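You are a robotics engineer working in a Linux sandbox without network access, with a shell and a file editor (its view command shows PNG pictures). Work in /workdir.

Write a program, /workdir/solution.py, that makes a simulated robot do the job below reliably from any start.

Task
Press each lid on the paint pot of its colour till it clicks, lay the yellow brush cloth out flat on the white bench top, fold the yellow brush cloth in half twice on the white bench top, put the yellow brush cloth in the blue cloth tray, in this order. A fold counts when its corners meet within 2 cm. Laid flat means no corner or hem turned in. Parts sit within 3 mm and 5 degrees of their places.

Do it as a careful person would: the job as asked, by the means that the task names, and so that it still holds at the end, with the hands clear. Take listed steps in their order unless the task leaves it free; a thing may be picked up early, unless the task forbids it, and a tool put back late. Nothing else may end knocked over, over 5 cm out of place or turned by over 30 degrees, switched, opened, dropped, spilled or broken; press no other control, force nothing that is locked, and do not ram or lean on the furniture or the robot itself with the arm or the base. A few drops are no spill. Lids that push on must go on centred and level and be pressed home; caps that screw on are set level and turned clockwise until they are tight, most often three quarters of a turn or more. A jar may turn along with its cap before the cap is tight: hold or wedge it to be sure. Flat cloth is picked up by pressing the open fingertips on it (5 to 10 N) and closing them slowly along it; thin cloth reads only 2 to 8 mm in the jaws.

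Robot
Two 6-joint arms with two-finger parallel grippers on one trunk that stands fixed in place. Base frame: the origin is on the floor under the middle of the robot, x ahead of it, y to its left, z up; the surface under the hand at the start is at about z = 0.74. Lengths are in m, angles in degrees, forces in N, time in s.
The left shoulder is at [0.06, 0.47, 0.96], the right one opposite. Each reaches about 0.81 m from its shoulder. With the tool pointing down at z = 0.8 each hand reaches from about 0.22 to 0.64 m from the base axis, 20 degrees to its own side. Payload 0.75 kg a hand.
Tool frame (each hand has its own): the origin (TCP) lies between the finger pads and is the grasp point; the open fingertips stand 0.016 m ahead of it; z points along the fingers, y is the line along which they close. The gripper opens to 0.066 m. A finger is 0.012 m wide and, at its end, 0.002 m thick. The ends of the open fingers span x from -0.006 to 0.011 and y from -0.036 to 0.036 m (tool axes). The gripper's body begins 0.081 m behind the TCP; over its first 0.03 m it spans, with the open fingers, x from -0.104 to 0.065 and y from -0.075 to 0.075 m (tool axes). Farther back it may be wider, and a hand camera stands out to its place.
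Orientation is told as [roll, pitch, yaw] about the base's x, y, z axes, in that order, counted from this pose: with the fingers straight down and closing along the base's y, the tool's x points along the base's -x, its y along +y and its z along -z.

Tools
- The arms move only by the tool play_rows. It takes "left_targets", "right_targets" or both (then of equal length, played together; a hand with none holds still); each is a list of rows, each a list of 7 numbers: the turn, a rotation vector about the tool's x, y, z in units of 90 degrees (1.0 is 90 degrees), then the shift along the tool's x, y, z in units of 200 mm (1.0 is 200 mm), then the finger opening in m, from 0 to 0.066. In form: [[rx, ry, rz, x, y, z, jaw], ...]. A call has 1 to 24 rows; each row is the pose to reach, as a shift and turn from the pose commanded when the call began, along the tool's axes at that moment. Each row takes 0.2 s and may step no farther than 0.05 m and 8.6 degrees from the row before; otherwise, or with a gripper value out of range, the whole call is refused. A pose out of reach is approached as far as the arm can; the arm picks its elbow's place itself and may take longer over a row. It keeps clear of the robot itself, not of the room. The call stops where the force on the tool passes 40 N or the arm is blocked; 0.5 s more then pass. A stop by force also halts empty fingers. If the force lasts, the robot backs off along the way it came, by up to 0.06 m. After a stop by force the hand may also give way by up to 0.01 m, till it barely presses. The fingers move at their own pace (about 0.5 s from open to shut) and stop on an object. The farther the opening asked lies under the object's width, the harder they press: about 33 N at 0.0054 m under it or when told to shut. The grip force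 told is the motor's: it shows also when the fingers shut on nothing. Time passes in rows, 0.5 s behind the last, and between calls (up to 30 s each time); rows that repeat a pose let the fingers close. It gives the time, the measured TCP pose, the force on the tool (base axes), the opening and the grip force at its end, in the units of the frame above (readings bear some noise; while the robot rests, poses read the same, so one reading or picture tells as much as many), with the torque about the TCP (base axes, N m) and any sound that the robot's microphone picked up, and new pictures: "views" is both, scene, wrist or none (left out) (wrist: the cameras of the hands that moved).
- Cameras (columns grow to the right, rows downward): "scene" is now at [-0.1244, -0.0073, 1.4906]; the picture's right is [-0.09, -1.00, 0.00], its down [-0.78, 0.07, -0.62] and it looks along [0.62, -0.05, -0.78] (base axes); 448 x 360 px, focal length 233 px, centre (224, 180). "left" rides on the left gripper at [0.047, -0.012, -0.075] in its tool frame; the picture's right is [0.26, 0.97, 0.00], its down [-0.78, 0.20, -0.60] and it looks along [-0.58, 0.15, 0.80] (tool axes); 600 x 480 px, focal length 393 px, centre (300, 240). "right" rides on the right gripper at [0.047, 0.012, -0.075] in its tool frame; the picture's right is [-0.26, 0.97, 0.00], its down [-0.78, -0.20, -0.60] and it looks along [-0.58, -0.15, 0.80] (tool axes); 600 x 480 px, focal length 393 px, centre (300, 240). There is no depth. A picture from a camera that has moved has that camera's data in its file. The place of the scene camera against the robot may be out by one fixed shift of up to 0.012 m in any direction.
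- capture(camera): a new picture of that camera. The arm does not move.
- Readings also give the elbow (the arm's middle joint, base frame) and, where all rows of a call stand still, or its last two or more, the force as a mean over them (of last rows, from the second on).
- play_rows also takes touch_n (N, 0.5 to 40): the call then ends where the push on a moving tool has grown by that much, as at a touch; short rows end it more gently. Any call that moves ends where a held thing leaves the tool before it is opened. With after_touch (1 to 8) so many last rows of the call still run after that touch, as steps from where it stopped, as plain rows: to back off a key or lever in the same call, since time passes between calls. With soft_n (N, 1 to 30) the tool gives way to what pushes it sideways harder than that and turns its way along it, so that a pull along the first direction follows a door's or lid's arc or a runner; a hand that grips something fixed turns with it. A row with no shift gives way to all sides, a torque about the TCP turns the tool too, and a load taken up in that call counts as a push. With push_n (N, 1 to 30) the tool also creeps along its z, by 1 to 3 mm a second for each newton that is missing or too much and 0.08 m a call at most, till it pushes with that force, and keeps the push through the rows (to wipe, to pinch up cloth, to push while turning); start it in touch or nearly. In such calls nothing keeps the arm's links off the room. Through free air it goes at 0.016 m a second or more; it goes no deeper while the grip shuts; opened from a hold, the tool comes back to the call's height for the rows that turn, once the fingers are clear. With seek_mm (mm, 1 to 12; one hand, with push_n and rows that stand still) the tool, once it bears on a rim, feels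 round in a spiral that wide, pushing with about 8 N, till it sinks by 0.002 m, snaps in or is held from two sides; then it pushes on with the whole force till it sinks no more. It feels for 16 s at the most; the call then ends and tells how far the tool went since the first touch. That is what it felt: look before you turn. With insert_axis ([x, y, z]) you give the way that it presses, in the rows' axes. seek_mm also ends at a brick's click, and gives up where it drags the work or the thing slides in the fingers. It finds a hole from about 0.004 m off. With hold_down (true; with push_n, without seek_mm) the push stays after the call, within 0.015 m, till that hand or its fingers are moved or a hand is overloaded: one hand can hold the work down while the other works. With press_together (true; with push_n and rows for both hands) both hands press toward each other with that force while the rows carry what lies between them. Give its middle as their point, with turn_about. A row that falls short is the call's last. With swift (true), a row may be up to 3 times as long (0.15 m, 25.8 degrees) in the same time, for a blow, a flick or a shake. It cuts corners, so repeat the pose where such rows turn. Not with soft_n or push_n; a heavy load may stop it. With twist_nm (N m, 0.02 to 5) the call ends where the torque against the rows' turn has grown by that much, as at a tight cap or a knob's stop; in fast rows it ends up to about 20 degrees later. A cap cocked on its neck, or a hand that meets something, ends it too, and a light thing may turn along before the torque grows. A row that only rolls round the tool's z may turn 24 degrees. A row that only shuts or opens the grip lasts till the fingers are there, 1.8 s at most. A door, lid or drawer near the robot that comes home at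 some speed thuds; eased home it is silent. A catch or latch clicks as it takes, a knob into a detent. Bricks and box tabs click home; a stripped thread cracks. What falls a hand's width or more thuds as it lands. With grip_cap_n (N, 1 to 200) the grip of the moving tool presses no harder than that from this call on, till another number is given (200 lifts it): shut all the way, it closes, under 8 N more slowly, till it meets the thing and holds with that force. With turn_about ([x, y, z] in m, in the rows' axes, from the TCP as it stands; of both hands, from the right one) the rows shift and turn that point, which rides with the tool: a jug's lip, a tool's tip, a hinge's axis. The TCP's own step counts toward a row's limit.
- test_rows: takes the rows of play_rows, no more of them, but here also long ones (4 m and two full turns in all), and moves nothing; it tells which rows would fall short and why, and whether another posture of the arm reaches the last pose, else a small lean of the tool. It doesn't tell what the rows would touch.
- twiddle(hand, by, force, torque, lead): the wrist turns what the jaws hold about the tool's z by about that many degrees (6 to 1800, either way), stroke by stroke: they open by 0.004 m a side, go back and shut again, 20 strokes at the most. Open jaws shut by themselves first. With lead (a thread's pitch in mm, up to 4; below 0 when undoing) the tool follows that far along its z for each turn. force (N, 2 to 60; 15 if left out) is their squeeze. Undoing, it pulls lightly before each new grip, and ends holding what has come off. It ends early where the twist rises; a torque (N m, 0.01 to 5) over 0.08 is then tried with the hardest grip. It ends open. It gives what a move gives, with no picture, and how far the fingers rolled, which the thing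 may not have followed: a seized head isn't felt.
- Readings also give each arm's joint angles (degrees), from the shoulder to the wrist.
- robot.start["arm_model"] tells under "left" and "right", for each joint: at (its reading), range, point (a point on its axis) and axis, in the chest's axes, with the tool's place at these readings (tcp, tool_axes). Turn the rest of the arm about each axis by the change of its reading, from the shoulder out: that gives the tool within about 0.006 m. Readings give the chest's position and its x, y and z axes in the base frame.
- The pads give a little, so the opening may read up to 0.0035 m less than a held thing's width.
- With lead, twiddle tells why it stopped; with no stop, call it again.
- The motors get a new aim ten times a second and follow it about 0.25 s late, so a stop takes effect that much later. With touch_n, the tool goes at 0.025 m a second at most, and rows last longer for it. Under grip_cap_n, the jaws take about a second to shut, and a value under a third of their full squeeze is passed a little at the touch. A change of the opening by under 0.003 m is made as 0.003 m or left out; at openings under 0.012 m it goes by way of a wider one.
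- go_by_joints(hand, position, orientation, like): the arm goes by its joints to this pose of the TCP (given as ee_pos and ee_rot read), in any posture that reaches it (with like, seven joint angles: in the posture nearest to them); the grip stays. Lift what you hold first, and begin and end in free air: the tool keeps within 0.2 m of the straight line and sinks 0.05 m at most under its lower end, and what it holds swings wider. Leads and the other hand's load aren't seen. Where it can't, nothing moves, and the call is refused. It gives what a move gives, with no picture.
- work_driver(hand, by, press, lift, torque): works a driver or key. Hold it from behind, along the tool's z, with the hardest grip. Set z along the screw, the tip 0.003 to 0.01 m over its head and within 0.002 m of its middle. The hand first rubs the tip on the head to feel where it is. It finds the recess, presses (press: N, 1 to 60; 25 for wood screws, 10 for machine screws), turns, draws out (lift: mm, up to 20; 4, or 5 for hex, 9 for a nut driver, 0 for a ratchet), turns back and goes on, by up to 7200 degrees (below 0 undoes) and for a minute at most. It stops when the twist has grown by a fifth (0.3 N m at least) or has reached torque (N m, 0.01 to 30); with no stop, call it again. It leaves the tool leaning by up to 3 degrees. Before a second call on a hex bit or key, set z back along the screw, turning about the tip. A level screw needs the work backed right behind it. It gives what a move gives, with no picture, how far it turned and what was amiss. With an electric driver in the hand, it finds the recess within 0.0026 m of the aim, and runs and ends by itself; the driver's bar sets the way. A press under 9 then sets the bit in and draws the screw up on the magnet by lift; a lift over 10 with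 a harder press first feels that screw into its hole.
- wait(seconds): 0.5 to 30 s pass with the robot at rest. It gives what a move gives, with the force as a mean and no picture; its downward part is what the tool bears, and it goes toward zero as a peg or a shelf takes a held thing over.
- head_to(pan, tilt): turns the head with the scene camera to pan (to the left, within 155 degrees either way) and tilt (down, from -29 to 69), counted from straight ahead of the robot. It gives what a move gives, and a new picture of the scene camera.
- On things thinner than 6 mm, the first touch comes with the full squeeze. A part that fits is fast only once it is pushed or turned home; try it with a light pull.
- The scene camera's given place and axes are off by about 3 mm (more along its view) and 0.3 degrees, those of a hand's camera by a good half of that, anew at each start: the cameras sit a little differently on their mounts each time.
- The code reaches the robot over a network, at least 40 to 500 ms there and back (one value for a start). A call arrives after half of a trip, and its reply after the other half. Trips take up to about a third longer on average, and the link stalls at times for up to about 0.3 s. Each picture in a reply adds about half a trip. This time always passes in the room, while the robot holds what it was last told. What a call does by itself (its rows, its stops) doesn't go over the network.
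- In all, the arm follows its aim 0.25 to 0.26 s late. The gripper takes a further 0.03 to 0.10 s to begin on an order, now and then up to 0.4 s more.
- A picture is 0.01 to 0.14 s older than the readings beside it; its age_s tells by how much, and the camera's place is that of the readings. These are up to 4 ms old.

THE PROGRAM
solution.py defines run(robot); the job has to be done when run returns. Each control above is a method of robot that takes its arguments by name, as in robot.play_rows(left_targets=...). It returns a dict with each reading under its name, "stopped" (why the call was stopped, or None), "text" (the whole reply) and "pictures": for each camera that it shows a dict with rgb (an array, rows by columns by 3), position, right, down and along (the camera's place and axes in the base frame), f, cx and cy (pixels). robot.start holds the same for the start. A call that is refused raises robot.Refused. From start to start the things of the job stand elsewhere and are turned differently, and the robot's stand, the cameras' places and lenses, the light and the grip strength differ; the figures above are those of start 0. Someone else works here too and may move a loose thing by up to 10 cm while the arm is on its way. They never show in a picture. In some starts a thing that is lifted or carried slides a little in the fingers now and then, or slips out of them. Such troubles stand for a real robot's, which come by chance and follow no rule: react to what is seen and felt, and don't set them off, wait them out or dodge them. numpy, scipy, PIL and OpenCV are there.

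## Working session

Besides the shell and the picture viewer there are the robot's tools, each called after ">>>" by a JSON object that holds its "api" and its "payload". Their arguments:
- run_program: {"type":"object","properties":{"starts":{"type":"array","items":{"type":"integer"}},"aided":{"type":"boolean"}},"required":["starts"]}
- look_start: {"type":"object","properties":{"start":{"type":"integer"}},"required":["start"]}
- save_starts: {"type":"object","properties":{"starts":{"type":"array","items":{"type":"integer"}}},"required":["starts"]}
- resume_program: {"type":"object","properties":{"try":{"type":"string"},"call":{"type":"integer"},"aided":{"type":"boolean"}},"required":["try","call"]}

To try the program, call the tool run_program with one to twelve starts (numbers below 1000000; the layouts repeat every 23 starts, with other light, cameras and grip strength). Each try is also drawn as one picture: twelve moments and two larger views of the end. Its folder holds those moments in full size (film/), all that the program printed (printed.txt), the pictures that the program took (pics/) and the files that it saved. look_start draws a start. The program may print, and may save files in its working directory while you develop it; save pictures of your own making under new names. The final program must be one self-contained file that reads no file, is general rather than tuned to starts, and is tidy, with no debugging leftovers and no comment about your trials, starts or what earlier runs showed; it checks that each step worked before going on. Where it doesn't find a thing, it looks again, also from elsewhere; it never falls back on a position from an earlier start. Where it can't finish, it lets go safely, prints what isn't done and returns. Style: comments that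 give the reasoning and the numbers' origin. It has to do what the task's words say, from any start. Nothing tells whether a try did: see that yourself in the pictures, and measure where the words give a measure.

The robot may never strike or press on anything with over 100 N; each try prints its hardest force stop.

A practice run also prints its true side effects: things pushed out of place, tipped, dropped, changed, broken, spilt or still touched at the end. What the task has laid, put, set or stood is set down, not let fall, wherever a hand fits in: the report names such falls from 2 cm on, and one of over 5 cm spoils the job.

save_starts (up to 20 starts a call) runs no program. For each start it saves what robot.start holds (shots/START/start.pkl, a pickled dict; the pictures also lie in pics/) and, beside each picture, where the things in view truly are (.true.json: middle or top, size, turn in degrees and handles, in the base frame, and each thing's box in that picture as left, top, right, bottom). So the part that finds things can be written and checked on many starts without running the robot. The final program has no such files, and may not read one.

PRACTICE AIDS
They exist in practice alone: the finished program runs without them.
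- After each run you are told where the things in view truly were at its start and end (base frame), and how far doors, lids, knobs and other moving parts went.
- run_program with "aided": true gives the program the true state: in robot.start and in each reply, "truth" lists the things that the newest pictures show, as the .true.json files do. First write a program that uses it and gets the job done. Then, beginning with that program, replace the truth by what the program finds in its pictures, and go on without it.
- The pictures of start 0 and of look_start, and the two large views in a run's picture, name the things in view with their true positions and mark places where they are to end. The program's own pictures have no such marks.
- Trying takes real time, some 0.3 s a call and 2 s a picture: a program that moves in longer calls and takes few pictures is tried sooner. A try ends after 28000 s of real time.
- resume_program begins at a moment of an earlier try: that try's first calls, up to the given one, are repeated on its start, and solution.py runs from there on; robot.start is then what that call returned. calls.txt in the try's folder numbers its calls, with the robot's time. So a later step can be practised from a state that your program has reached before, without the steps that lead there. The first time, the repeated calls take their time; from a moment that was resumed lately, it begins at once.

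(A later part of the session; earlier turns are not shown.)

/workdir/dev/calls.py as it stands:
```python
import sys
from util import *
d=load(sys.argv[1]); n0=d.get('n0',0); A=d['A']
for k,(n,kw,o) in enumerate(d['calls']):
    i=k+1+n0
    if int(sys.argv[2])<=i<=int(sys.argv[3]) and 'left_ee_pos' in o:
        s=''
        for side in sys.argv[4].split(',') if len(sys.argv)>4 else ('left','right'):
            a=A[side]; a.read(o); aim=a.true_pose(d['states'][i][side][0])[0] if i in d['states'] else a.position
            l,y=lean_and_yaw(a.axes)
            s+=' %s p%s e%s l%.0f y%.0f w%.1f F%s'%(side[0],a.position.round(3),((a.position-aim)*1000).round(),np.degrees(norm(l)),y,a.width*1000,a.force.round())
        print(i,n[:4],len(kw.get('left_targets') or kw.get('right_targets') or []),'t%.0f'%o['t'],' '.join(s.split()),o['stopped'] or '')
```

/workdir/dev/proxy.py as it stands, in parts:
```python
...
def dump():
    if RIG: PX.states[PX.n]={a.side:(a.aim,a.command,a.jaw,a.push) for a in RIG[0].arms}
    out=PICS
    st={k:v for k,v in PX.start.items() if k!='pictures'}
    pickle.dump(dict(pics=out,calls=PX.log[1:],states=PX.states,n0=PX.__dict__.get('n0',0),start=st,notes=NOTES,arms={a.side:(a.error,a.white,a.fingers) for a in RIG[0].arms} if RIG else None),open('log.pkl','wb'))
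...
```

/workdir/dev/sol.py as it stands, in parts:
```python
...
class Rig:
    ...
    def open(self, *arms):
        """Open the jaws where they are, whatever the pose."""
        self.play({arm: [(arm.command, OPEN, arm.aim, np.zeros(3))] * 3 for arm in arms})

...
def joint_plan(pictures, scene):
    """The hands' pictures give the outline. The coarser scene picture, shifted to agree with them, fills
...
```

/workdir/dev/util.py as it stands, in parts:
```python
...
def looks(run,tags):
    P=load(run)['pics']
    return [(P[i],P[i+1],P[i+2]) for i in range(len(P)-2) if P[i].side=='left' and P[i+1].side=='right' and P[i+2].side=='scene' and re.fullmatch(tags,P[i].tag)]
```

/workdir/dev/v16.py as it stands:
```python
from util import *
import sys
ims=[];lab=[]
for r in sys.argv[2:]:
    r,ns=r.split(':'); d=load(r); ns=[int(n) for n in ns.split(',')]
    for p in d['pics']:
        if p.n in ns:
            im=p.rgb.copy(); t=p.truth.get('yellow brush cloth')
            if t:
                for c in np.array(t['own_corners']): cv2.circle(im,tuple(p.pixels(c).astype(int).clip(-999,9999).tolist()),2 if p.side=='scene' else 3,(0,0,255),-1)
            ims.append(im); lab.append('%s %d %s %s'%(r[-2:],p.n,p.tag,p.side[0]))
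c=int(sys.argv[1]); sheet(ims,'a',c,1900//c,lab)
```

View /workdir/dev/a.png

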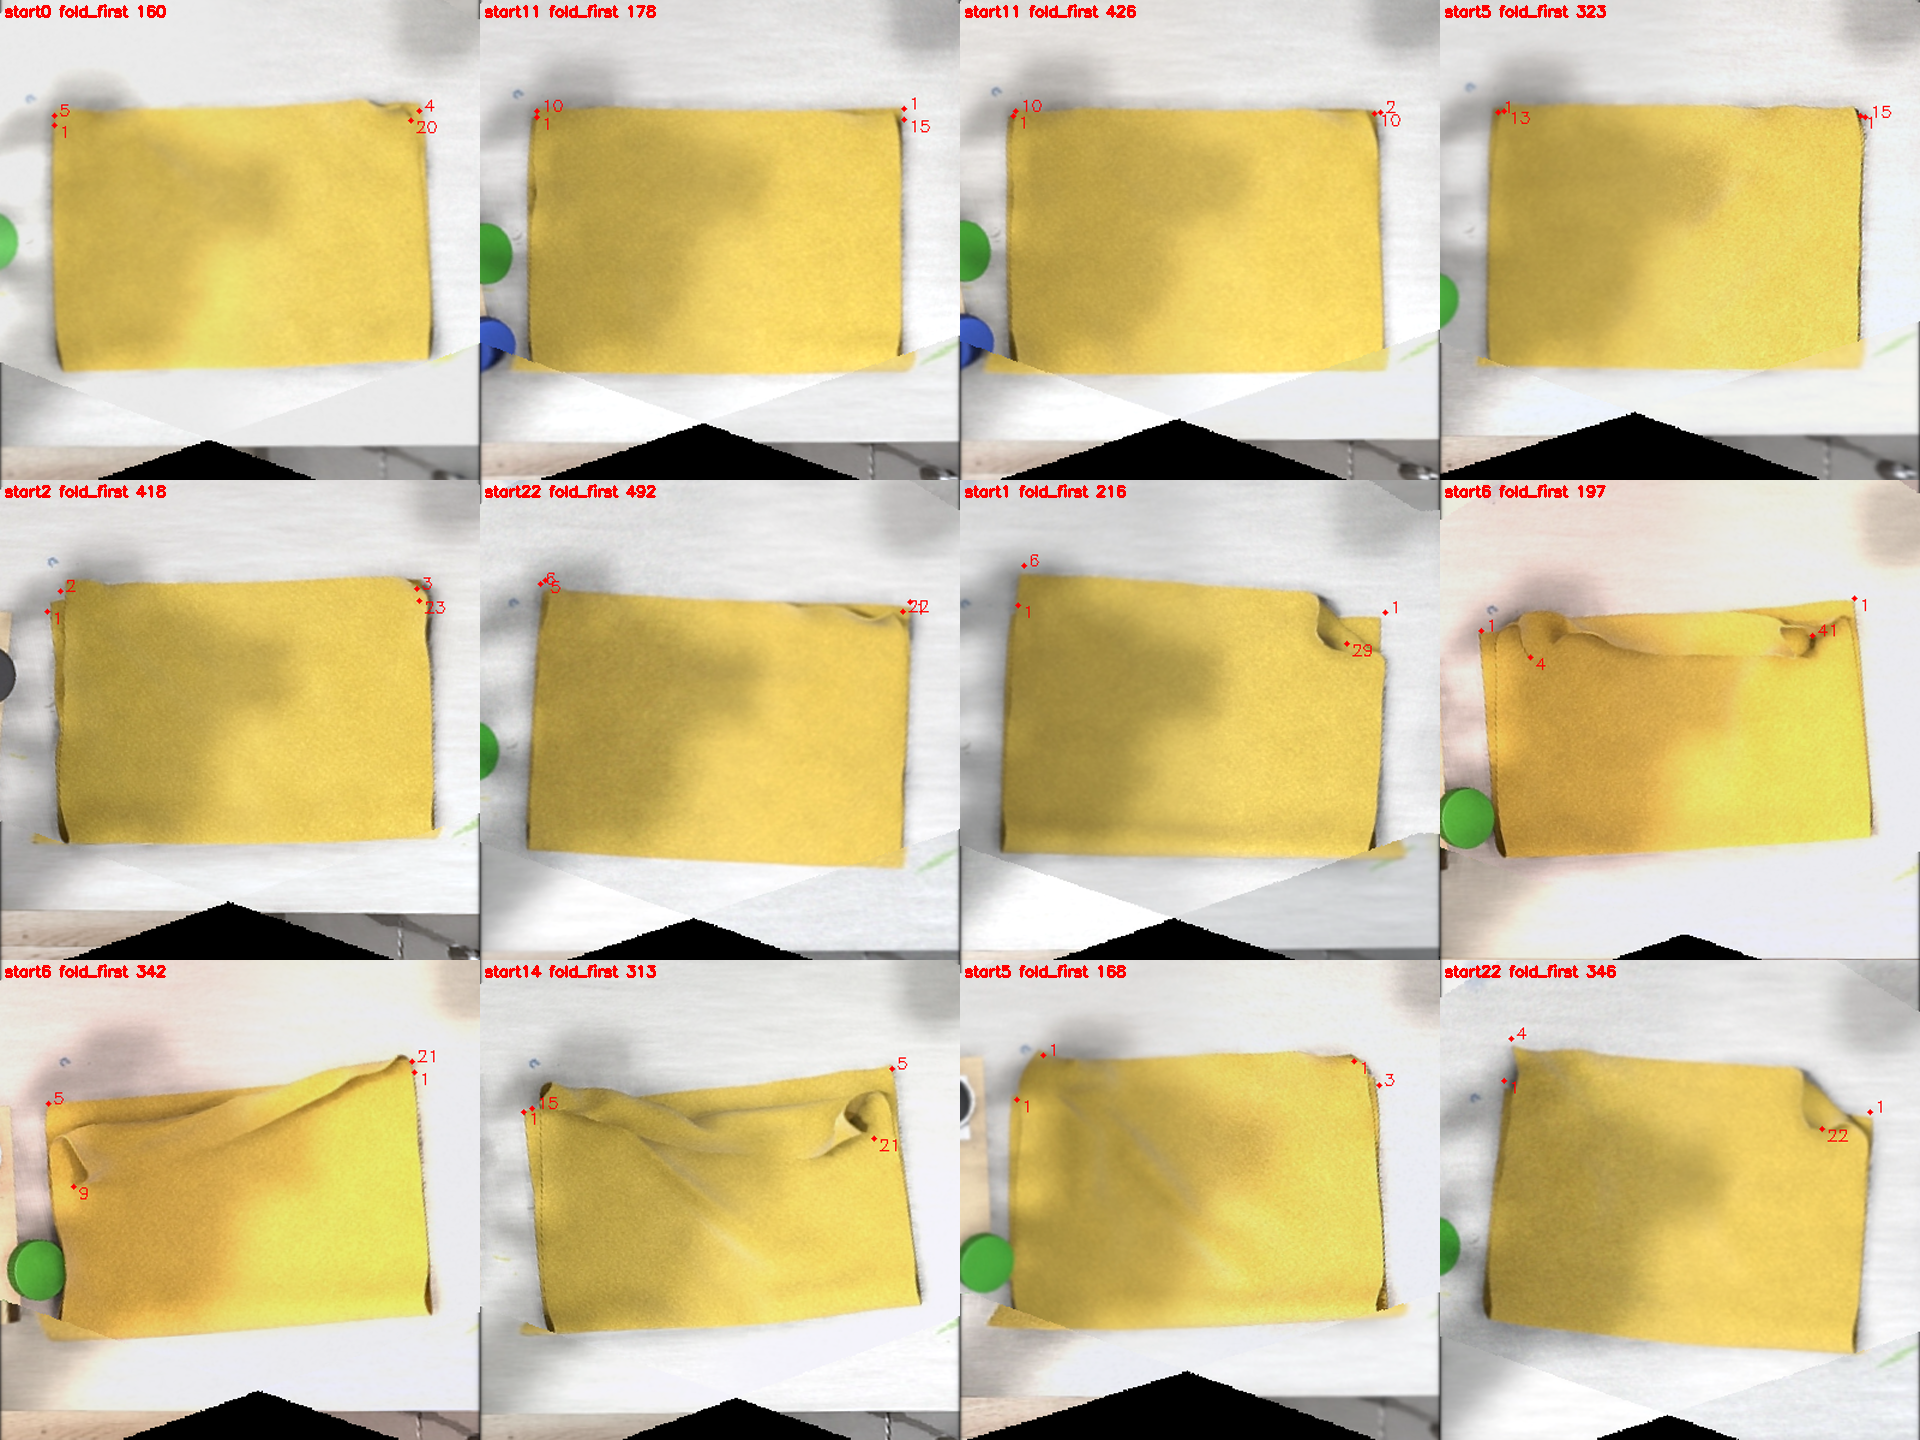

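```bash
cd /workdir; RE="VARIANT|F1 (fold|turn)|F2|EDGE|moved|tips" N=170 dev/sm 030 0 11 | cut -c1-170; cat dev/t11.py; cat dev/util.py
```

```text
== 0
126 257s VARIANT 6 K 0.02 HANDS 2 PIN 0.042
136 276s EDGE left pin 0.042 from tip (in,aside,up) [-15 31 -1]
136 276s EDGE right pin 0.042 from tip (in,aside,up) [ -7 -14 11]
136 276s moved [-10 3] [29 -1] [40 14] [-5 4]
147 292s tips [425 15 12] [ 423 -212 12]
160 312s F1 fold_first L [7 0] R [-7 7] z [ 1 5 20 4] max 10/19 base 289 open 0.5 top 0.76
171 337s F1 turn_half_fold L [7 1] R [-9 9] z [ 1 6 23 3] max 13/24 base 291 open 0.5 top 0.763
180 354s EDGE left pin 0.044 from tip (in,aside,up)
180 354s EDGE right pin 0.044 from tip (in,aside,up) [-22 -26 3] [-15 -29 -6]
180 354s moved [-9 5] [-9 6] [17 -2] [32 6]
184 361s F2 held [6 2] [ -1 -57] [ 3 -52] z [ 1 3 22 12] max 60/63 at [ 564 -107] open 0.25 top 0.778
184 361s tips [517 42 18] [526 -83 19]
197 381s F2 fold_second [6 1] [14 0] [10 -5] z [ 1 3 4 14] max 14/17 at [ 565 -107] open 0.27 top 0.767
209 407s F2 bring_to_tray [7 2] [14 1] [12 -5] z [ 1 3 4 15] max 14/19 at [ 645 -232] open 0.27 top 0.767
217 427s EDGE right pin 0.048 from tip (in,aside,up)
217 427s moved [15 -7] [15 -8] [14 -8] [11 -8]
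221 434s F2 towed [6 1] [12 1] [ 14 -17] z [ 5 7 6 17] max 22/25 at [ 560 -414] open 0.26 top 0.772
225 440s F2 opened [6 1] [12 1] [ 14 -17] z [ 5 7 5 18] max 22/25 at [ 560 -414] open 0.27 top 0.765
243 466s F2 in tray [6 2] [12 1] [ 13 -35] z [ 5 7 5 14] max 37/38 at [ 551 -430] open 0.28 top 0.772
== 11
146 270s VARIANT 11 K 0.02 HANDS 2 PIN 0.042
155 288s EDGE left pin 0.042 from tip (in,aside,up) [-15 22 -3]
155 288s EDGE right pin 0.042 from tip (in,aside,up) [-17 -27 0]
155 288s moved [-9 1] [30 -7] [27 12] [-5 2]
165 302s tips [427 29 12] [ 431 -195 10]
178 322s F1 fold_first L [5 0] R [-8 0] z [ 1 10 15 1] max 8/16 base 291 open 0.5 top 0.756
189 347s F1 turn_half_fold L [4 0] R [-8 1] z [ 1 10 14 1] max 8/15 base 293 open 0.49 top 0.762
196 361s EDGE left pin 0.044 from tip (in,aside,up)
196 361s EDGE right pin 0.044 from tip (in,aside,up) [ -4 -20 2] [-16 -18 -8]
196 361s moved [-5 3] [-5 3] [39 14] [27 22]
203 372s F2 held [5 1] [-12 -51] [-12 -64] z [ 1 3 20 12] max 67/68 at [ 584 -118] open 0.25 top 0.782
203 372s tips [522 23 18] [533 -95 18]
216 391s F2 fold_second [4 1] [6 4] [ 12 -17] z [ 1 2 15 23] max 22/30 at [ 586 -117] open 0.27 top 0.768
227 414s F2 bring_to_tray [5 1] [7 3] [ 13 -16] z [ 1 2 15 19] max 21/27 at [ 565 -135] open 0.27 top 0.765
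234 431s EDGE right pin 0.048 from tip (in,aside,up)
234 431s moved [11 10] [10 9] [12 9] [9 9]
238 438s F2 towed [3 2] [ 7 -6] [ 13 -28] z [ 5 7 19 10] max 32/32 at [ 547 -321] open 0.25 top 0.775
242 444s F2 opened [3 2] [ 7 -6] [ 14 -28] z [ 5 7 19 10] max 32/32 at [ 547 -321] open 0.26 top 0.769
260 470s F2 in tray [3 2] [ 5 -7] [ 13 -44] z [ 5 7 19 9] max 47/47 at [ 547 -321] open 0.28 top 0.764
395 747s VARIANT 11 K 0.065 HANDS 1 PIN 0.03
403 762s EDGE left pin 0.042 from tip (in,aside,up) [-14 21 -4]
403 762s EDGE right pin 0.042 from tip (in,aside,up) [-16 -23 7]
403 762s moved [-8 2] [27 -6] [23 11] [-4 2]
413 777s tips [425 31 12] [ 429 -193 11]
426 796s F1 fold_first L [ 4 -2] R [-1 5] z [ 1 10 10 2] max 5/10 base 291 open 0.5 top 0.759
437 821s F1 turn_half_fold L [ 4 -2] R [-1 5] z [ 1 10 10 2] max 5/10 base 288 open 0.51 top 0.759
445 837s EDGE left pin 0.044 from tip (in,aside,up)
445 837s EDGE right pin 0.044 from tip (in,aside,up) [-30 -52 22] [-39 -54 -11]
445 837s moved [-5 4] [-5 4] [ 7 26] [ 4 25]
452 848s F2 held [ 4 -2] [-29 -58] [-15 -71] z [ 1 6 45 11] max 72/78 at [ 577 -115] open 0.24 top 0.785
452 848s tips [527 62 20] [530 -39 20]
465 868s F2 fold_second [ 4 -2] [-6 8] [-3 2] z [ 1 2 11 12] max 14/17 at [ 577 -115] open 0.26 top 0.761
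478 894s F2 bring_to_tray [ 5 -2] [-6 9] [-2 2] z [ 1 2 10 13] max 15/17 at [ 578 -139] open 0.26 top 0.761
486 913s EDGE right pin 0.036 from tip (in,aside,up)
486 913s moved [6 5] [6 5] [6 5] [6 4]
490 920s F2 towed [4 1] [-6 5] [ 0 -12] z [ 5 6 15 16] max 18/18 at [ 558 -338] open 0.26 top 0.77
494 926s F2 opened [4 1] [-6 5] [ 0 -13] z [ 5 6 15 16] max 19/19 at [ 558 -338] open 0.27 top 0.767
518 960s F2 in tray [4 1] [-6 5] [ 6 -36] z [ 5 6 15 13] max 42/42 at [ 558 -338] open 0.28 top 0.767
from util import *
import sys
for r in sys.argv[1:]:
    P=[p for p in load(r)['pics'] if p.side=='scene' and 'yellow brush cloth' in p.truth]
    for i,p in enumerate(P):
        if p.tag=='ahead':
            out=[]
            for q in P[i-2:i+3]:
                t=q.truth['yellow brush cloth']; c=np.array(t['corners']); o=np.array(t['own_corners']); near=c[np.argsort(c[:,0])[:2]]; near=near[np.argsort(-near[:,1])]
                if q is P[i-2]: far=np.argsort(-o[:,0])[:2]; far=far[np.argsort(-o[far,1])]; nr=[k for k in np.argsort(-o[:,1]) if k not in far]; out.append('flat near '+' '.join(str((1000*(o[k]-[0,0,.74])).round().astype(int)) for k in nr)); f0=o[far,0]
                elif q is P[i-1]: out.append('far moved %s'%((o[far,0]-f0)*1000).round().astype(int))
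                elif q is not p: out.append('%s %s'%(q.tag[:4],((o[far,0]-near[:,0])*1000).round().astype(int)))
            print(r[4:],p.n,*out,sep=' | ')
import pickle,numpy as np,cv2,glob
from sol import *
np.set_printoptions(suppress=True,linewidth=200,precision=4)
class FakeArm:
    def __init__(s,side): s.side=side; s.sign=1 if side=='left' else -1
def load(run):
    d=pickle.load(open(glob.glob(f'/workdir/runs/{run}/log.pkl')[0],'rb')); P=[]; A={s:Arm(s,d['start']) for s in('left','right')}; d['A']=A
    for s,a in A.items():
        if 'arms' in d: a.error,a.white,a.fingers=d['arms'][s]
        else: a.white=np.array([255,255,255.],np.float32)
    for q in d['pics']:
        p=Picture.__new__(Picture); p.__dict__.update(q); p.rgb=cv2.imdecode(q['png'],1); p.arm=A.get(q['side']); P.append(p)
    d['pics']=P; return d
def sheet(ims,name='a',cols=4,w=400,labels=None,h=None):
    T=[]; h=h or int(w*ims[0].shape[0]/ims[0].shape[1])
    for k,im in enumerate(ims):
        if im.dtype==bool: im=im*255
        im=np.clip(im,0,255).astype(np.uint8)
        if im.ndim==2: im=np.dstack([im]*3)
        im=np.ascontiguousarray(im[:,:,::-1])
        im=cv2.resize(im,(w,h),interpolation=cv2.INTER_AREA if w<im.shape[1] else cv2.INTER_CUBIC)
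        cv2.putText(im,str(labels[k] if labels else k),(4,16),0,0.5,(0,0,255),2); T.append(im)
    while len(T)%cols: T.append(T[0]*0)
    cv2.imwrite(f'/workdir/dev/{name}.png',np.vstack([np.hstack(T[i:i+cols]) for i in range(0,len(T),cols)]))
def show(runs,cols=4,w=400,f=lambda p:True,name='a'):
    P=[p for r in runs.split() for p in load(r)['pics'] if p.tag and f(p)]
    sheet([p.rgb[90:290,100:350] if p.side=='scene' else p.rgb for p in P],name,cols,w,[f'{p.n} {p.tag}' for p in P])
def ortho(P,G,z=.742):
    """blend of the two hand pictures, seen from above"""
    im=[np.dstack([p.from_above(p.balanced()[...,k]*235,G,z) for k in range(3)]) for p in P]
    h=[p.from_above(1-p.hidden(),G,z) for p in P]; w=np.linspace(0,1,G.shape[1])[None,:]
    wa=h[0]*(w+.01)**6; wb=h[1]*(1.01-w)**6
    return ((im[0]*wa[...,None]+im[1]*wb[...,None])/(wa+wb+1e-12)[...,None])[::-1,::-1]
def looks(run,tags):
    P=load(run)['pics']
    return [(P[i],P[i+1],P[i+2]) for i in range(len(P)-2) if P[i].side=='left' and P[i+1].side=='right' and P[i+2].side=='scene' and re.fullmatch(tags,P[i].tag)]
```

```bash
cd /workdir/dev; python3 v16.py 4 030_start11:233,237,241,485,489,493 030_start0:216,220 && echo ok; python3 calls.py 030_start11 228 246
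```

```text
ok
228 go_b 0 t417 l p[0.322 0.419 1.021] e[ 2. -1. 1.] l0 y-1 w66.0 F[ 3. -1. 1.] r p[ 0.382 -0.462 1.039] e[ 2. 3. -1.] l10 y90 w66.0 F[3. 1. 0.] 
229 play 22 t422 l p[0.321 0.419 1.02 ] e[ 1. -1. 0.] l0 y-0 w66.0 F[ 2. -0. 1.] r p[ 0.476 -0.246 0.764] e[-1. -1. 0.] l6 y0 w59.8 F[ 1. -1. 1.] 
230 play 9 t425 l p[0.321 0.419 1.02 ] e[ 1. -1. 0.] l0 y-0 w66.0 F[2. 0. 2.] r p[ 0.475 -0.246 0.743] e[-2. -1. -1.] l5 y0 w59.5 F[-2. 0. 10.] 
231 play 13 t429 l p[0.321 0.419 1.02 ] e[ 1. -1. -0.] l0 y-0 w66.0 F[ 2. -1. 1.] r p[ 0.482 -0.228 0.743] e[ 5. -12. -1.] l5 y-1 w11.6 F[ 2. -2. 14.] 
232 play 9 t431 l p[0.321 0.419 1.02 ] e[ 1. -1. 0.] l0 y-0 w66.0 F[ 2. -0. 1.] r p[ 0.477 -0.218 0.757] e[ 0. -3. -2.] l6 y-0 w9.2 F[ 0. 0. -1.] 
235 play 24 t437 l p[0.321 0.419 1.02 ] e[ 1. -1. -0.] l0 y-0 w66.0 F[ 2. -0. 0.] r p[ 0.458 -0.443 0.753] e[-2. 1. -1.] l0 y-3 w9.2 F[0. 0. 0.] 
236 play 1 t438 l p[0.321 0.419 1.02 ] e[ 1. -1. -0.] l0 y-0 w66.0 F[ 1. -0. 1.] r p[ 0.458 -0.444 0.753] e[-2. -0. -1.] l0 y-3 w9.2 F[-2. 1. 0.] 
239 play 11 t442 l p[0.32 0.419 1.02 ] e[ 0. -1. -0.] l0 y-0 w66.0 F[1. 0. 0.] r p[ 0.459 -0.468 0.754] e[-0. 0. -0.] l0 y-3 w49.6 F[ 1. -0. -0.] 
240 play 4 t444 l p[0.32 0.419 1.02 ] e[ 0. -1. -0.] l0 y-0 w66.0 F[ 1. -1. 0.] r p[ 0.457 -0.469 0.81 ] e[-2. -0. -0.] l0 y-3 w49.6 F[-0. -0. 0.] 
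243 play 24 t450 l p[0.32 0.42 1.02] e[ 0. -0. -0.] l0 y-0 w66.0 F[ 1. -1. 0.] r p[ 0.457 -0.499 0.772] e[-1. -1. -2.] l20 y-3 w4.4 F[ 0. 0. -2.] 
244 play 8 t452 l p[0.32 0.42 1.02] e[ 0. -0. -0.] l0 y-0 w66.0 F[-0. 0. 0.] r p[ 0.458 -0.498 0.83 ] e[ 0. 0. -0.] l20 y-3 w4.4 F[ 1. 1. -1.] 
245 play 5 t454 l p[0.32 0.419 1.02 ] e[ 0. -1. 0.] l0 y-0 w66.0 F[ 1. -0. 0.] r p[ 0.458 -0.499 0.9 ] e[-0. -1. -0.] l20 y-3 w4.4 F[ 1. -1. -0.] 
246 go_b 0 t456 l p[0.32 0.419 1.02 ] e[ 0. -1. 0.] l0 y-0 w66.0 F[ 1. -0. -0.] r p[ 0.323 -0.42 1.021] e[3. 0. 1.] l0 y-0 w4.4 F[3. 1. 2.] 
```

View /workdir/dev/a.png

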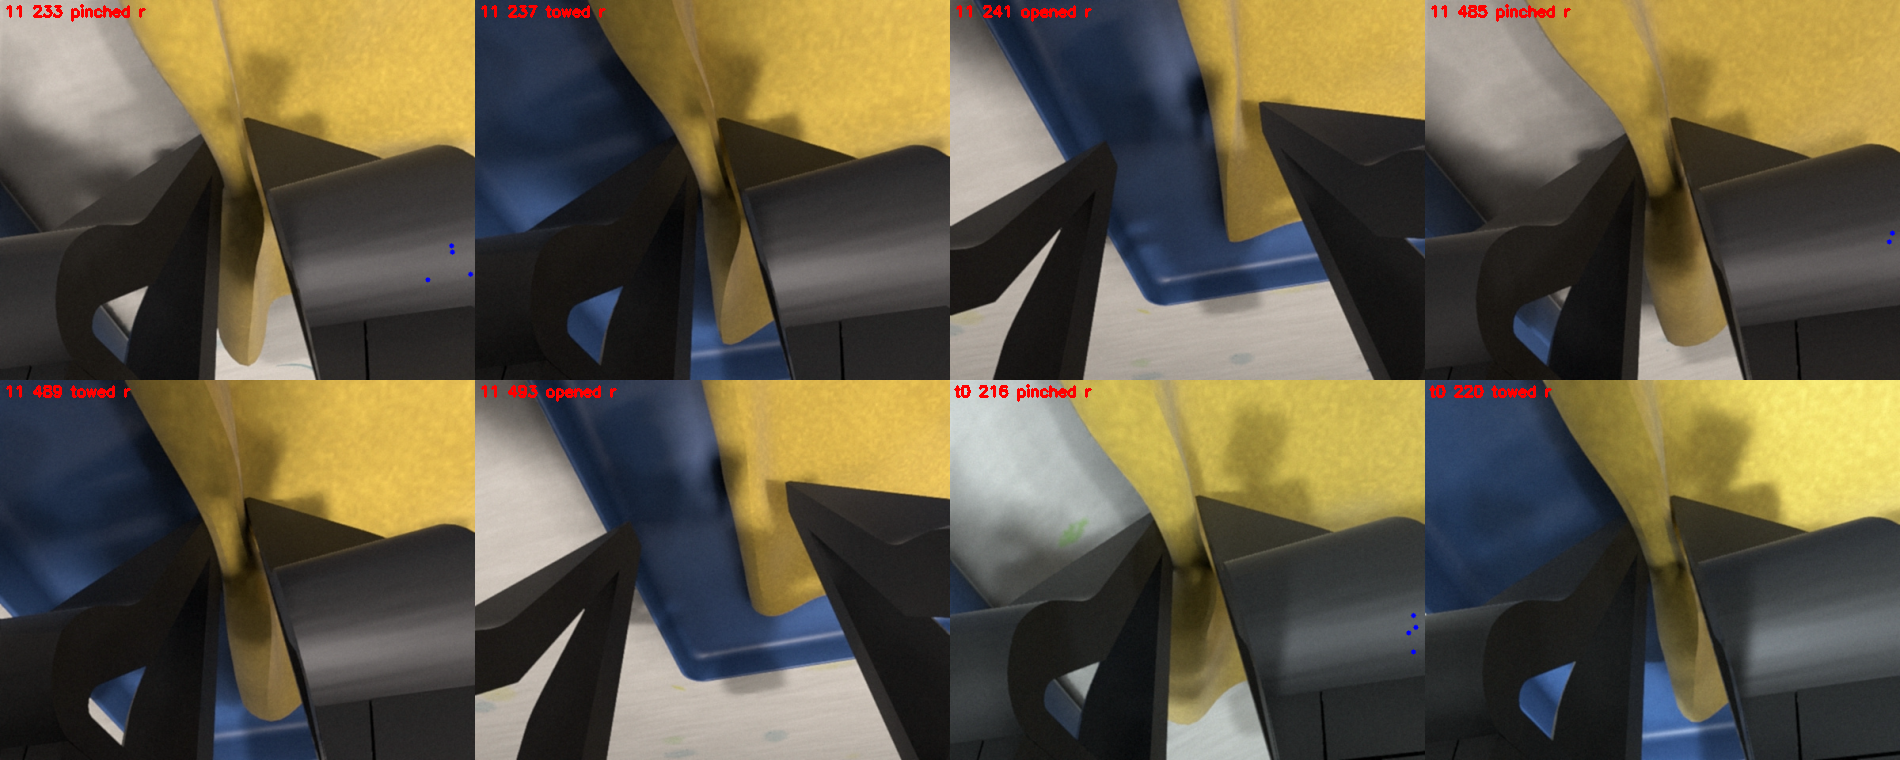

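```bash
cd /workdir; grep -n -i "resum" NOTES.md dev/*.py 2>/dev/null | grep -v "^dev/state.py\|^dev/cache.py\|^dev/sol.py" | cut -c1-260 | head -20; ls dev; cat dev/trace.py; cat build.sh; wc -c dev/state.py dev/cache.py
```

```text
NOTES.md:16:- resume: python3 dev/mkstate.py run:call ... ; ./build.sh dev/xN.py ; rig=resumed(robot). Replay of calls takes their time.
dev/proxy.py:61:def resumed(robot):
dev/proxy.py:62:    """Rig for a resumed try; STATES comes from dev/mkstate.py. None when the try begins afresh."""
dev/proxy.py:72:    say('resumed',s['run'],s['n']); return rig
dev/x18.py:7:    rig=resumed(robot); room=truth_room(rig); room.clear(rig); say('lane',room.lane)
dev/x7.py:6:    rig=resumed(robot); a=rig.left; R=tool_axes(-90); rig.look()
_x.py
a.png
an1.py
an10.py
an11.py
an12.py
an13.py
an14.py
an2.py
an3.py
an4.py
an5.py
an6.py
an7.py
an8.py
an9.py
b.png
ba_006_start1.pkl
ba_006_start14.pkl
ba_006_start8.pkl
base0.py
cache.py
calls.py
ed.py
fake.py
lay.py
lay2.py
lg
m0.png
m1.png
m2.png
mkcache.py
mkstate.py
ortho.py
proxy.py
sm
sol.py
src_ctx10
src_ctx11
src_ctx12
src_ctx12a
src_ctx5
src_ctx7
src_ctx8
src_ctx9
state.py
t1.py
t10.py
t11.py
t2.py
t3.py
t4.py
t5.py
t6.py
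t7.py
t8.py
t9.py
tb.py
tb2.py
tc.py
tc2.py
tm.py
trace.py
undef.py
util.py
v1.py
v10.py
v11.py
v12.py
v13.py
v14.py
v15.py
v16.py
v2.py
v3.py
v4.py
v5.py
v6.py
v7.py
v9.py
wleft.png
wright.png
x1.py
x10.py
x11.py
x12.py
x13.py
x14.py
x15.py
x16.py
x17.py
x18.py
x19.py
x2.py
x20.py
x21.py
x22.py
x3.py
x4.py
x5.py
x6.py
x7.py
x8.py
x9.py
xc.py
xd.py
xe.py
xf.py
def short(r):
    if isinstance(r,Round): return '<%s top %s tilt %.0f s%.2f>'%('lid' if r.shape is LID else 'pot',fmt(r.top),r.tilt,r.score)
    if isinstance(r,dict): return '{'+' '.join('%s:%s'%(getattr(k,'side',k),short(v)) for k,v in r.items())+'}'
    if isinstance(r,(tuple,list)): return '('+' '.join(short(x) for x in r[:8])+')'
    if isinstance(r,np.ndarray) and r.size>12: return 'arr'
    if isinstance(r,Arm): return r.side
    if isinstance(r,Picture): return 'pic%d'%r.n
    s=fmt(r); return '.' if s.startswith('<') else s
def trace(names,args=False):
    for name in names.split():
        def wrapf(f,name=name):
            def g(*a,**k):
                old=PX.__dict__.get('tag',''); PX.tag=name
                if args: say(name+'<-',short(a[1:]))
                r=f(*a,**k); PX.tag=old; say(name,'->',short(r)); return r
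            return g
        globals()[name]=wrapf(globals()[name])
def truth_line(*names):
    try:
        RIG[0].look(); say('TRUTH',*[(n,PX.truth[n]['centre'],PX.truth[n].get('tilt')) for n in names if n in PX.truth])
    except Exception as e: say('no truth',e)
#!/bin/bash
# build.sh final | build.sh dev/xN.py [more files]
cd /workdir
if [ "$1" = final ]; then cat src/*.py > solution.py; else cat src/*.py dev/proxy.py dev/state.py "$@" > solution.py; fi
cat src/*.py > dev/sol.py; python3 -m py_compile solution.py; date
11440 dev/state.py
78261 dev/cache.py
89701 total
```

```bash
cd /workdir; cat dev/proxy.py; cat dev/mkstate.py; cat dev/x18.py | head -20; tail -5 runs/030_start11/calls.txt | cut -c1-200; sed -n '226,231p' runs/030_start11/calls.txt | cut -c1-160; ls runs/030_start11
```

```text
# ==== development only
import pickle, time, builtins, traceback, os
class Proxy:
    def __init__(s,robot):
        s._r=robot; s.start=robot.start; s.Refused=robot.Refused; s.log=[('start',{},dict(robot.start))]; s.truth={}; s.t0=time.time(); s.n=0; s.states={}
        s._note(robot.start)
    def _note(s,r):
        s.t=r.get('t',getattr(s,'t',0))
        for t in r.get('truth') or []: s.truth[t['name']]=t
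    def __getattr__(s,name):
        def call(**kw):
            s.n+=1
            if time.time()-s.t0>CAP[0]: raise TimeUp()
            if RIG: s.states[s.n-1]={a.side:(a.aim,a.command,a.jaw,a.push) for a in RIG[0].arms}
            try: r=getattr(s._r,name)(**kw)
            except s.Refused: s.log.append((name,kw,{})); raise
            s._note(r); d=dict(r)
            if d.get('pictures'): d['pictures']={c:{k:v for k,v in p.items() if k!='rgb'} for c,p in d['pictures'].items()}
            s.log.append((name,kw,d))
            if 'left_ee_pos' in r:
                extra=[x for x in r['text'].split('\n') if not x.startswith(('left','right','t:','chest','head pan','stops so far'))]
                if extra: say('   >>',' | '.join(extra)[:200])
            return r
        return call
LOG=open('log.txt','w'); PX=None; PICS=[]; NOTES=[]
def fmt(a):
    if isinstance(a,np.ndarray): return np.array2string(a,precision=4,suppress_small=True,max_line_width=200).replace('\n','')
    if isinstance(a,(float,np.floating)): return '%.4g'%a
    if isinstance(a,(list,tuple)): return '['+', '.join(fmt(x) for x in a)+']'
    return str(a)
def say(*a): print('[%d %.0f/%.0f]'%(PX.n,PX.t,time.time()-PX.t0),*map(fmt,a),file=LOG,flush=True)
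_look=Rig.look
def _look2(s,arm=None):
    p=_look(s,arm); p.n=PX.n; p.truth={t['name']:t for t in PX.log[-1][2].get('truth') or []}; p.tag=getattr(PX,'__dict__').get('tag','')
    d={k:v for k,v in p.__dict__.items() if k in('focal','centre','told','position','axes','joints','width','tip','tool','n','truth','tag')}
    d['png']=cv2.imencode('.jpg',p.rgb,[1,96,cv2.IMWRITE_JPEG_SAMPLING_FACTOR,cv2.IMWRITE_JPEG_SAMPLING_FACTOR_444])[1]; d['side']=arm.side if arm else 'scene'; PICS.append(d); return p
Rig.look=_look2
def tag(t): PX.tag=t; say('##',t)
def dump():
    if RIG: PX.states[PX.n]={a.side:(a.aim,a.command,a.jaw,a.push) for a in RIG[0].arms}
    out=PICS
    st={k:v for k,v in PX.start.items() if k!='pictures'}
    pickle.dump(dict(pics=out,calls=PX.log[1:],states=PX.states,n0=PX.__dict__.get('n0',0),start=st,notes=NOTES,arms={a.side:(a.error,a.white,a.fingers) for a in RIG[0].arms} if RIG else None),open('log.pkl','wb'))
RIG=[]
_init=Rig.__init__
def _init2(s,r): _init(s,r); RIG.append(s)
Rig.__init__=_init2
JOB=run; CAP=[1e9]
class TimeUp(BaseException): pass
def run(robot):
    global PX
    PX=Proxy(robot)
    try: main(PX)
    except TimeUp: say('TIME UP'); print('dev time cap')
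    except Exception: say(traceback.format_exc()); print(traceback.format_exc().strip().split("\n")[-1][-90:])
    finally:
        import resource; say('end, MB',resource.getrusage(0).ru_maxrss//1024); dump()

def resumed(robot):
    """Rig for a resumed try; STATES comes from dev/mkstate.py. None when the try begins afresh."""
    if robot.start.get('t',1)==0: return None
    import base64,zlib
    r=robot._r.wait(seconds=.5); S=pickle.loads(zlib.decompress(base64.b85decode(STATES)))
    s=min(S,key=lambda s:abs(s['t']-r['t'])+1000*norm(np.array(s['pos'])-np.r_[r['left_ee_pos'],r['right_ee_pos']]))
    robot.start=s['start']; robot.n=s['n']+1; robot.n0=s['n']+1; rig=Rig(robot); rig.take(r); robot._note(r)
    for a in rig.arms:
        a.error,a.white,a.fingers=s['arms'][a.side]
        if s['state']: a.aim,a.command,a.jaw,a.push=s['state'][a.side]
        else: a.aim=a.q.copy(); rig.swing(a,a.position,a.axes)
    say('resumed',s['run'],s['n']); return rig
# mkstate.py run:call ... -> dev/state.py
import sys,pickle,zlib,base64
S=[]
for a in sys.argv[1:]:
    run,n=a.split(':'); n=int(n); d=pickle.load(open(f'/workdir/runs/{run}/log.pkl','rb')); n0=d.get('n0',0)
    r=[c[2] for c in d['calls'][:n-n0] if 'left_ee_pos' in c[2]][-1]
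    st={k:v for k,v in d['start'].items() if k not in('text','truth')}
    S.append(dict(run=run,n=n,t=r['t'],pos=list(r['left_ee_pos'])+list(r['right_ee_pos']),start=st,arms=d['arms'],state=d.get('states',{}).get(n)))
open('/workdir/dev/state.py','w').write('STATES=%r\n'%base64.b85encode(zlib.compress(pickle.dumps(S))))
_lo=lift_off
def lift_off(rig,*arms,**k):
    who=traceback.extract_stack()[-2].name
    if who in('fold_along','put_in_tray','fold_across'): peek('laid'); say('LAID',who,*tstate())
    _lo(rig,*arms,**k)
def main(robot):
    rig=resumed(robot); room=truth_room(rig); room.clear(rig); say('lane',room.lane)
    outline=spread(rig,room,0)
    outline=fold_across(rig,outline,room.lane)
    outline=fold_along(rig,outline,room)
    put_in_tray(rig,outline,room); say('DONE')
544 1009.0 s capture
545 1012.8 s play_rows
546 1015.6 s play_rows
547 1015.9 s capture
548 1018.8 s play_rows
226 414.2 s capture
227 414.5 s capture
228 417.0 s go_by_joints
229 422.1 s play_rows
230 424.7 s play_rows
231 428.6 s play_rows
calls.txt
film
film.png
log.pkl
log.txt
pics
printed.txt
solution.py
```

```bash
cd /workdir/dev; cp -r ../src src_ctx13; cat t4.py; cat fake.py | head -60; cat > mkmasks.py <<'EOF'
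# mkmasks.py run-prefix ... -> masks_<prefix>.pkl : outline masks of all standard looks, with the truth
from util import *
import sys,os
for pre in sys.argv[1:]:
    out=[]
    for d in sorted(glob.glob(f'/workdir/runs/{pre}_start*')):
        r=os.path.basename(d)
        try: L=looks(r,'.*:.*')
        except Exception as e: print(r,e); continue
        for l in L:
            t=l[2].truth.get('yellow brush cloth')
            if not t or t['lies_open']<.9 and not re.search('fold|bring',l[0].tag): continue
            out.append(dict(run=r,n=l[2].n,tag=l[0].tag,mask=np.packbits(joint_plan(l[:2],l[2])),t=t))
    pickle.dump(out,open(f'masks_{pre}.pkl','wb')); print(pre,len(out))
EOF
time python3 mkmasks.py 027 028 029 030
```

```text
from fake import *
from lay2 import things,rect as trect
import sol,sys,traceback
rig=fake('023_start2')
rig.settle=lambda *a,**k:0
def swing_to(arm,q,h):
    rig.keep_apart({arm:np.linspace(arm.aim,q,20)}); arm.aim=arm.q=q
rig.swing_to=swing_to
worst=[99,9,9]
def play(rows,**k):
    for a,r in rows.items():
        a.command,a.jaw,a.aim,a.push=r[-1]; a.q=a.aim; a.width=.002 if a.jaw==0 else a.jaw
        p=[np.degrees(x[2][4]) for x in r]; worst[0]=min(worst[0],min(np.abs(p)))
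        for x in r:
            p,ax=a.true_pose(x[2]); b=p+BODY@ax.T; worst[2]=min(worst[2],(balls(p,ax)[2:,2]-BALLS[2:,3]).min())
            if not np.all((b[:,0]>ROBOT_FRONT)|(b[:,2]>ROBOT_FRONT_TOP)): print('BODY',a.side,p.round(3)); break
    worst[1]=min(worst[1],gap(rig.left.aimed,rig.right.aimed))
rig.play=play
def filled(corners):
    return cv2.fillPoly(np.zeros(PLAN.shape,np.uint8),[np.round(PLAN.cells(corners)).astype(np.int32)],1)>0
def corners(x0,x1,y,w,yaw=0):
    c=np.array([(x0+x1)/2,y,0]); return np.array([c+i*heading(yaw)*(x1-x0)/2+j*heading(yaw+90)*w/2 for i,j in((1,1),(1,-1),(-1,-1),(-1,1))])
def rect(*a): return Outline(filled(corners(*a)))
def home():
    for a in rig.arms: a.aim=a.q=a.joints_for(np.array([.38,y+a.sign*.3,1.04]),side_on(a,-10)); a.jaw=OPEN
res=[]
def T(name,f):
    home(); worst[:]=99,9,9
    try:
        f()
        if worst[0]<12 or worst[1]<.008 or worst[2]<.783: res.append('%s p%.0f g%.3f b%.3f'%(name,*worst))
    except Setback as e: res.append('%s FAIL %s %s'%(name,str(e)[:22],' '.join('%s:%d'%(x.name,x.lineno) for x in traceback.extract_tb(e.__traceback__)[2:4])))
def shut(*arms):
    for a in arms or rig.arms: a.jaw=0;a.width=.002
S={}
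class Pic: pass
rig.look=lambda a=None:(S.setdefault('looks',[]).append(a),Pic())[1]
sol.box_in=lambda *a:S['tray']
sol.cloth_plan=lambda *a,**k:(S['mask'],None)
def lac(r,l):
    rig.move({arm:[Way(at_height(arm.aimed[0],max(arm.aimed[0][2],.9)),jaw=OPEN)] for arm in rig.arms})
    for arm in sorted(rig.arms,key=lambda arm:-arm.sign*(arm.aimed[0][1]-l)): rig.swing(arm,[.38,l+arm.sign*.3,1.04],side_on(arm,-10))
    return S['next']
sol.look_at_cloth=lac
def tail(r,arm):
    h=r.other(arm); t=h.position-S['L'][0]*UP; return ((arm.position,unit(t-arm.position)),True) if abs(t[2]-.915)<.16 else (None,False)
sol.sight_tail=tail
_tt=sol.take_tail
def tt(*a):
    r=_tt(*a); S['L'].pop(0); return r
sol.take_tail=tt
_ca=sol.far_corners; VIEWS=[]
def ca(r,lane):
    c=_ca(r,lane)
    for a in r.arms:
        p,ax=a.aimed; cam=p+ax@[.047,-.012*a.sign,-.091]; C=ax@np.array([[.26*a.sign,.97,0],[-.78,.2*a.sign,-.6],[-.58,.15*a.sign,.8]]).T
        def px(P): l=(P-cam)@C; return (l[...,:2]/l[...,2:].clip(.001)*393+[300,240]).clip(-3000,3000).astype(np.int32)
        VIEWS.append([px(c[r.other(a)]+d).tolist() for d in ([0,0,0],[.03,0,0],[0,.03,0],[0,-.03,0])])
    return c
sol.far_corners=ca
for s in map(int,sys.argv[1:]):
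    res.clear(); Tt=things(s); t=dict(Tt['cloth tray']); t['size']=[.23,.29]; S['tray']=trect(t); st=Tt['paint pot strip']
    pots={c:Round(POT,np.array(st['centre'])+[0,0,.017]+k*.0595*heading(st['yaw'])) for c,k in zip(COLOURS,(-1.5,-.5,.5,1.5))}
    room=Room(pots,trect(Tt['paint pot board'])[:,1].min()); y=-.05
    def clear():
        sol.measure_lid=lambda r,a,c,g:(look_aslant(r,a,g.top,a.outward(g.top)+np.array([10,40,70,100])),look_aslant(r,a,g.top,a.outward(g.top)-np.array([60,40,90,20])),g)[2]
        def fr(g,*a): g.score=1; return g
        sol.fit_round=fr; sol.centre_round=fr; sol.holds_lid=lambda a:True
        _p=Tray.push
        def push(t,r,d): _p(t,r,d); S['tray']=S['tray']+d*t.rightward; res.append('push %.3f'%d)
        Tray.push=push; room.clear(rig); Tray.push=_p
        if len(room.tray.pictures)!=2: res.append('tray pics %d'%len(room.tray.pictures))
    T('clear',clear); y=room.lane
    for yaw in(-5,0,5):
        S['next']=rect(.27,.48,y,.298); S['mask']=filled(corners(.2,.485,y,.295,yaw))
        T('f1 %d'%yaw,lambda:fold_first(rig,rect(.272,.687,y,.295,yaw),y))
        c=min(room.left-.004,.095)-.112
        for dx in(-.015,0.02):
            for sol.TURN_HANDS in(1,2): T('turn%d %d %.2f'%(sol.TURN_HANDS,yaw,dx),lambda:turn_half_fold(rig,rect(.268+dx,.48+dx,y+.01,.298,yaw),room))
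        for dx,dy in((-.006,0),(.012,-.015)):
            for sol.K_INSET in(.02,.045,.065): T('f2 %d %.2f %.3f'%(yaw,dx,sol.K_INSET),lambda:fold_second(rig,rect(.272+dx,.567+dx,c+dy,.208,yaw+3),y))
        T('bring %d'%yaw,lambda:bring_to_tray(rig,rect(.415,.57,c,.21,yaw+6),room))
        m=room.tray.middle; ty=bearing(room.tray.rightward)+90; S['mask']=filled(corners(m[0]-.105,m[0]+.105,m[1],.158,ty)); m=m-.235*room.tray.rightward
        T('tray %d'%yaw,lambda:put_in_tray(rig,rect(m[0]-.105,m[0]+.105,m[1],.158,ty+yaw),room))
        if s: continue
        T('lay',lambda:(take_near_end(rig,rect(.272,.687,y,.295,yaw)),lay_out(rig,y)))
        T('edge',lambda:straighten(rig,rect(.22,.61,y,.295,yaw),room))
    for a in rig.arms*(s==0):
      for L in([.3,.46],[.25,.46]):
        S['L']=list(L); T('diag'+a.side[0],lambda:(park(rig,rig.other(a)),rig.go(a,[.4,-.05,.8],facing(a,[.4,-.05])),shut(a),hold_diagonal(rig,a,y)))
    for a in rig.arms: T('down1',lambda:(shut(a),put_down(rig,y)))
    T('down2',lambda:(shut(),put_down(rig,y))); T('restore',lambda:room.restore(rig))
    print(s,'lane %.3f left %.3f'%(y,room.left),'strip',room.strip_shift.round(3),*res,sep=' | ')

from util import *
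def fake(run='020_start2',quiet=False):
    d=load(run)
    class F:
        Refused=Exception
        start=d['start']
    rig=Rig(F())
    for a in rig.arms: a.error=d['A'][a.side].error
    def play(rows,**k):
        for a,r in rows.items():
            a.command,a.jaw,a.aim,a.push=r[-1]; a.q=a.aim; a.width=.002
            print(a.side,len(r),'minpitch %.0f'%min(np.degrees(x[2][4]) for x in r),a.position.round(3),'lean %.0f'%np.degrees(norm(lean_and_yaw(a.axes)[0])),end=' | ')
        print('gap %.3f'%gap(rig.left.aimed,rig.right.aimed))
    rig.play=play; rig.wait=lambda *a:0
    return rig
027_start10 list index out of range
027_start16 list index out of range
027_start17 list index out of range
027_start21 list index out of range
027_start3 list index out of range
027_start4 list index out of range
027_start8 list index out of range
027 24
028 41
029 81
030 72
real	0m41.621s
user	0m42.207s
sys	0m1.366s
```

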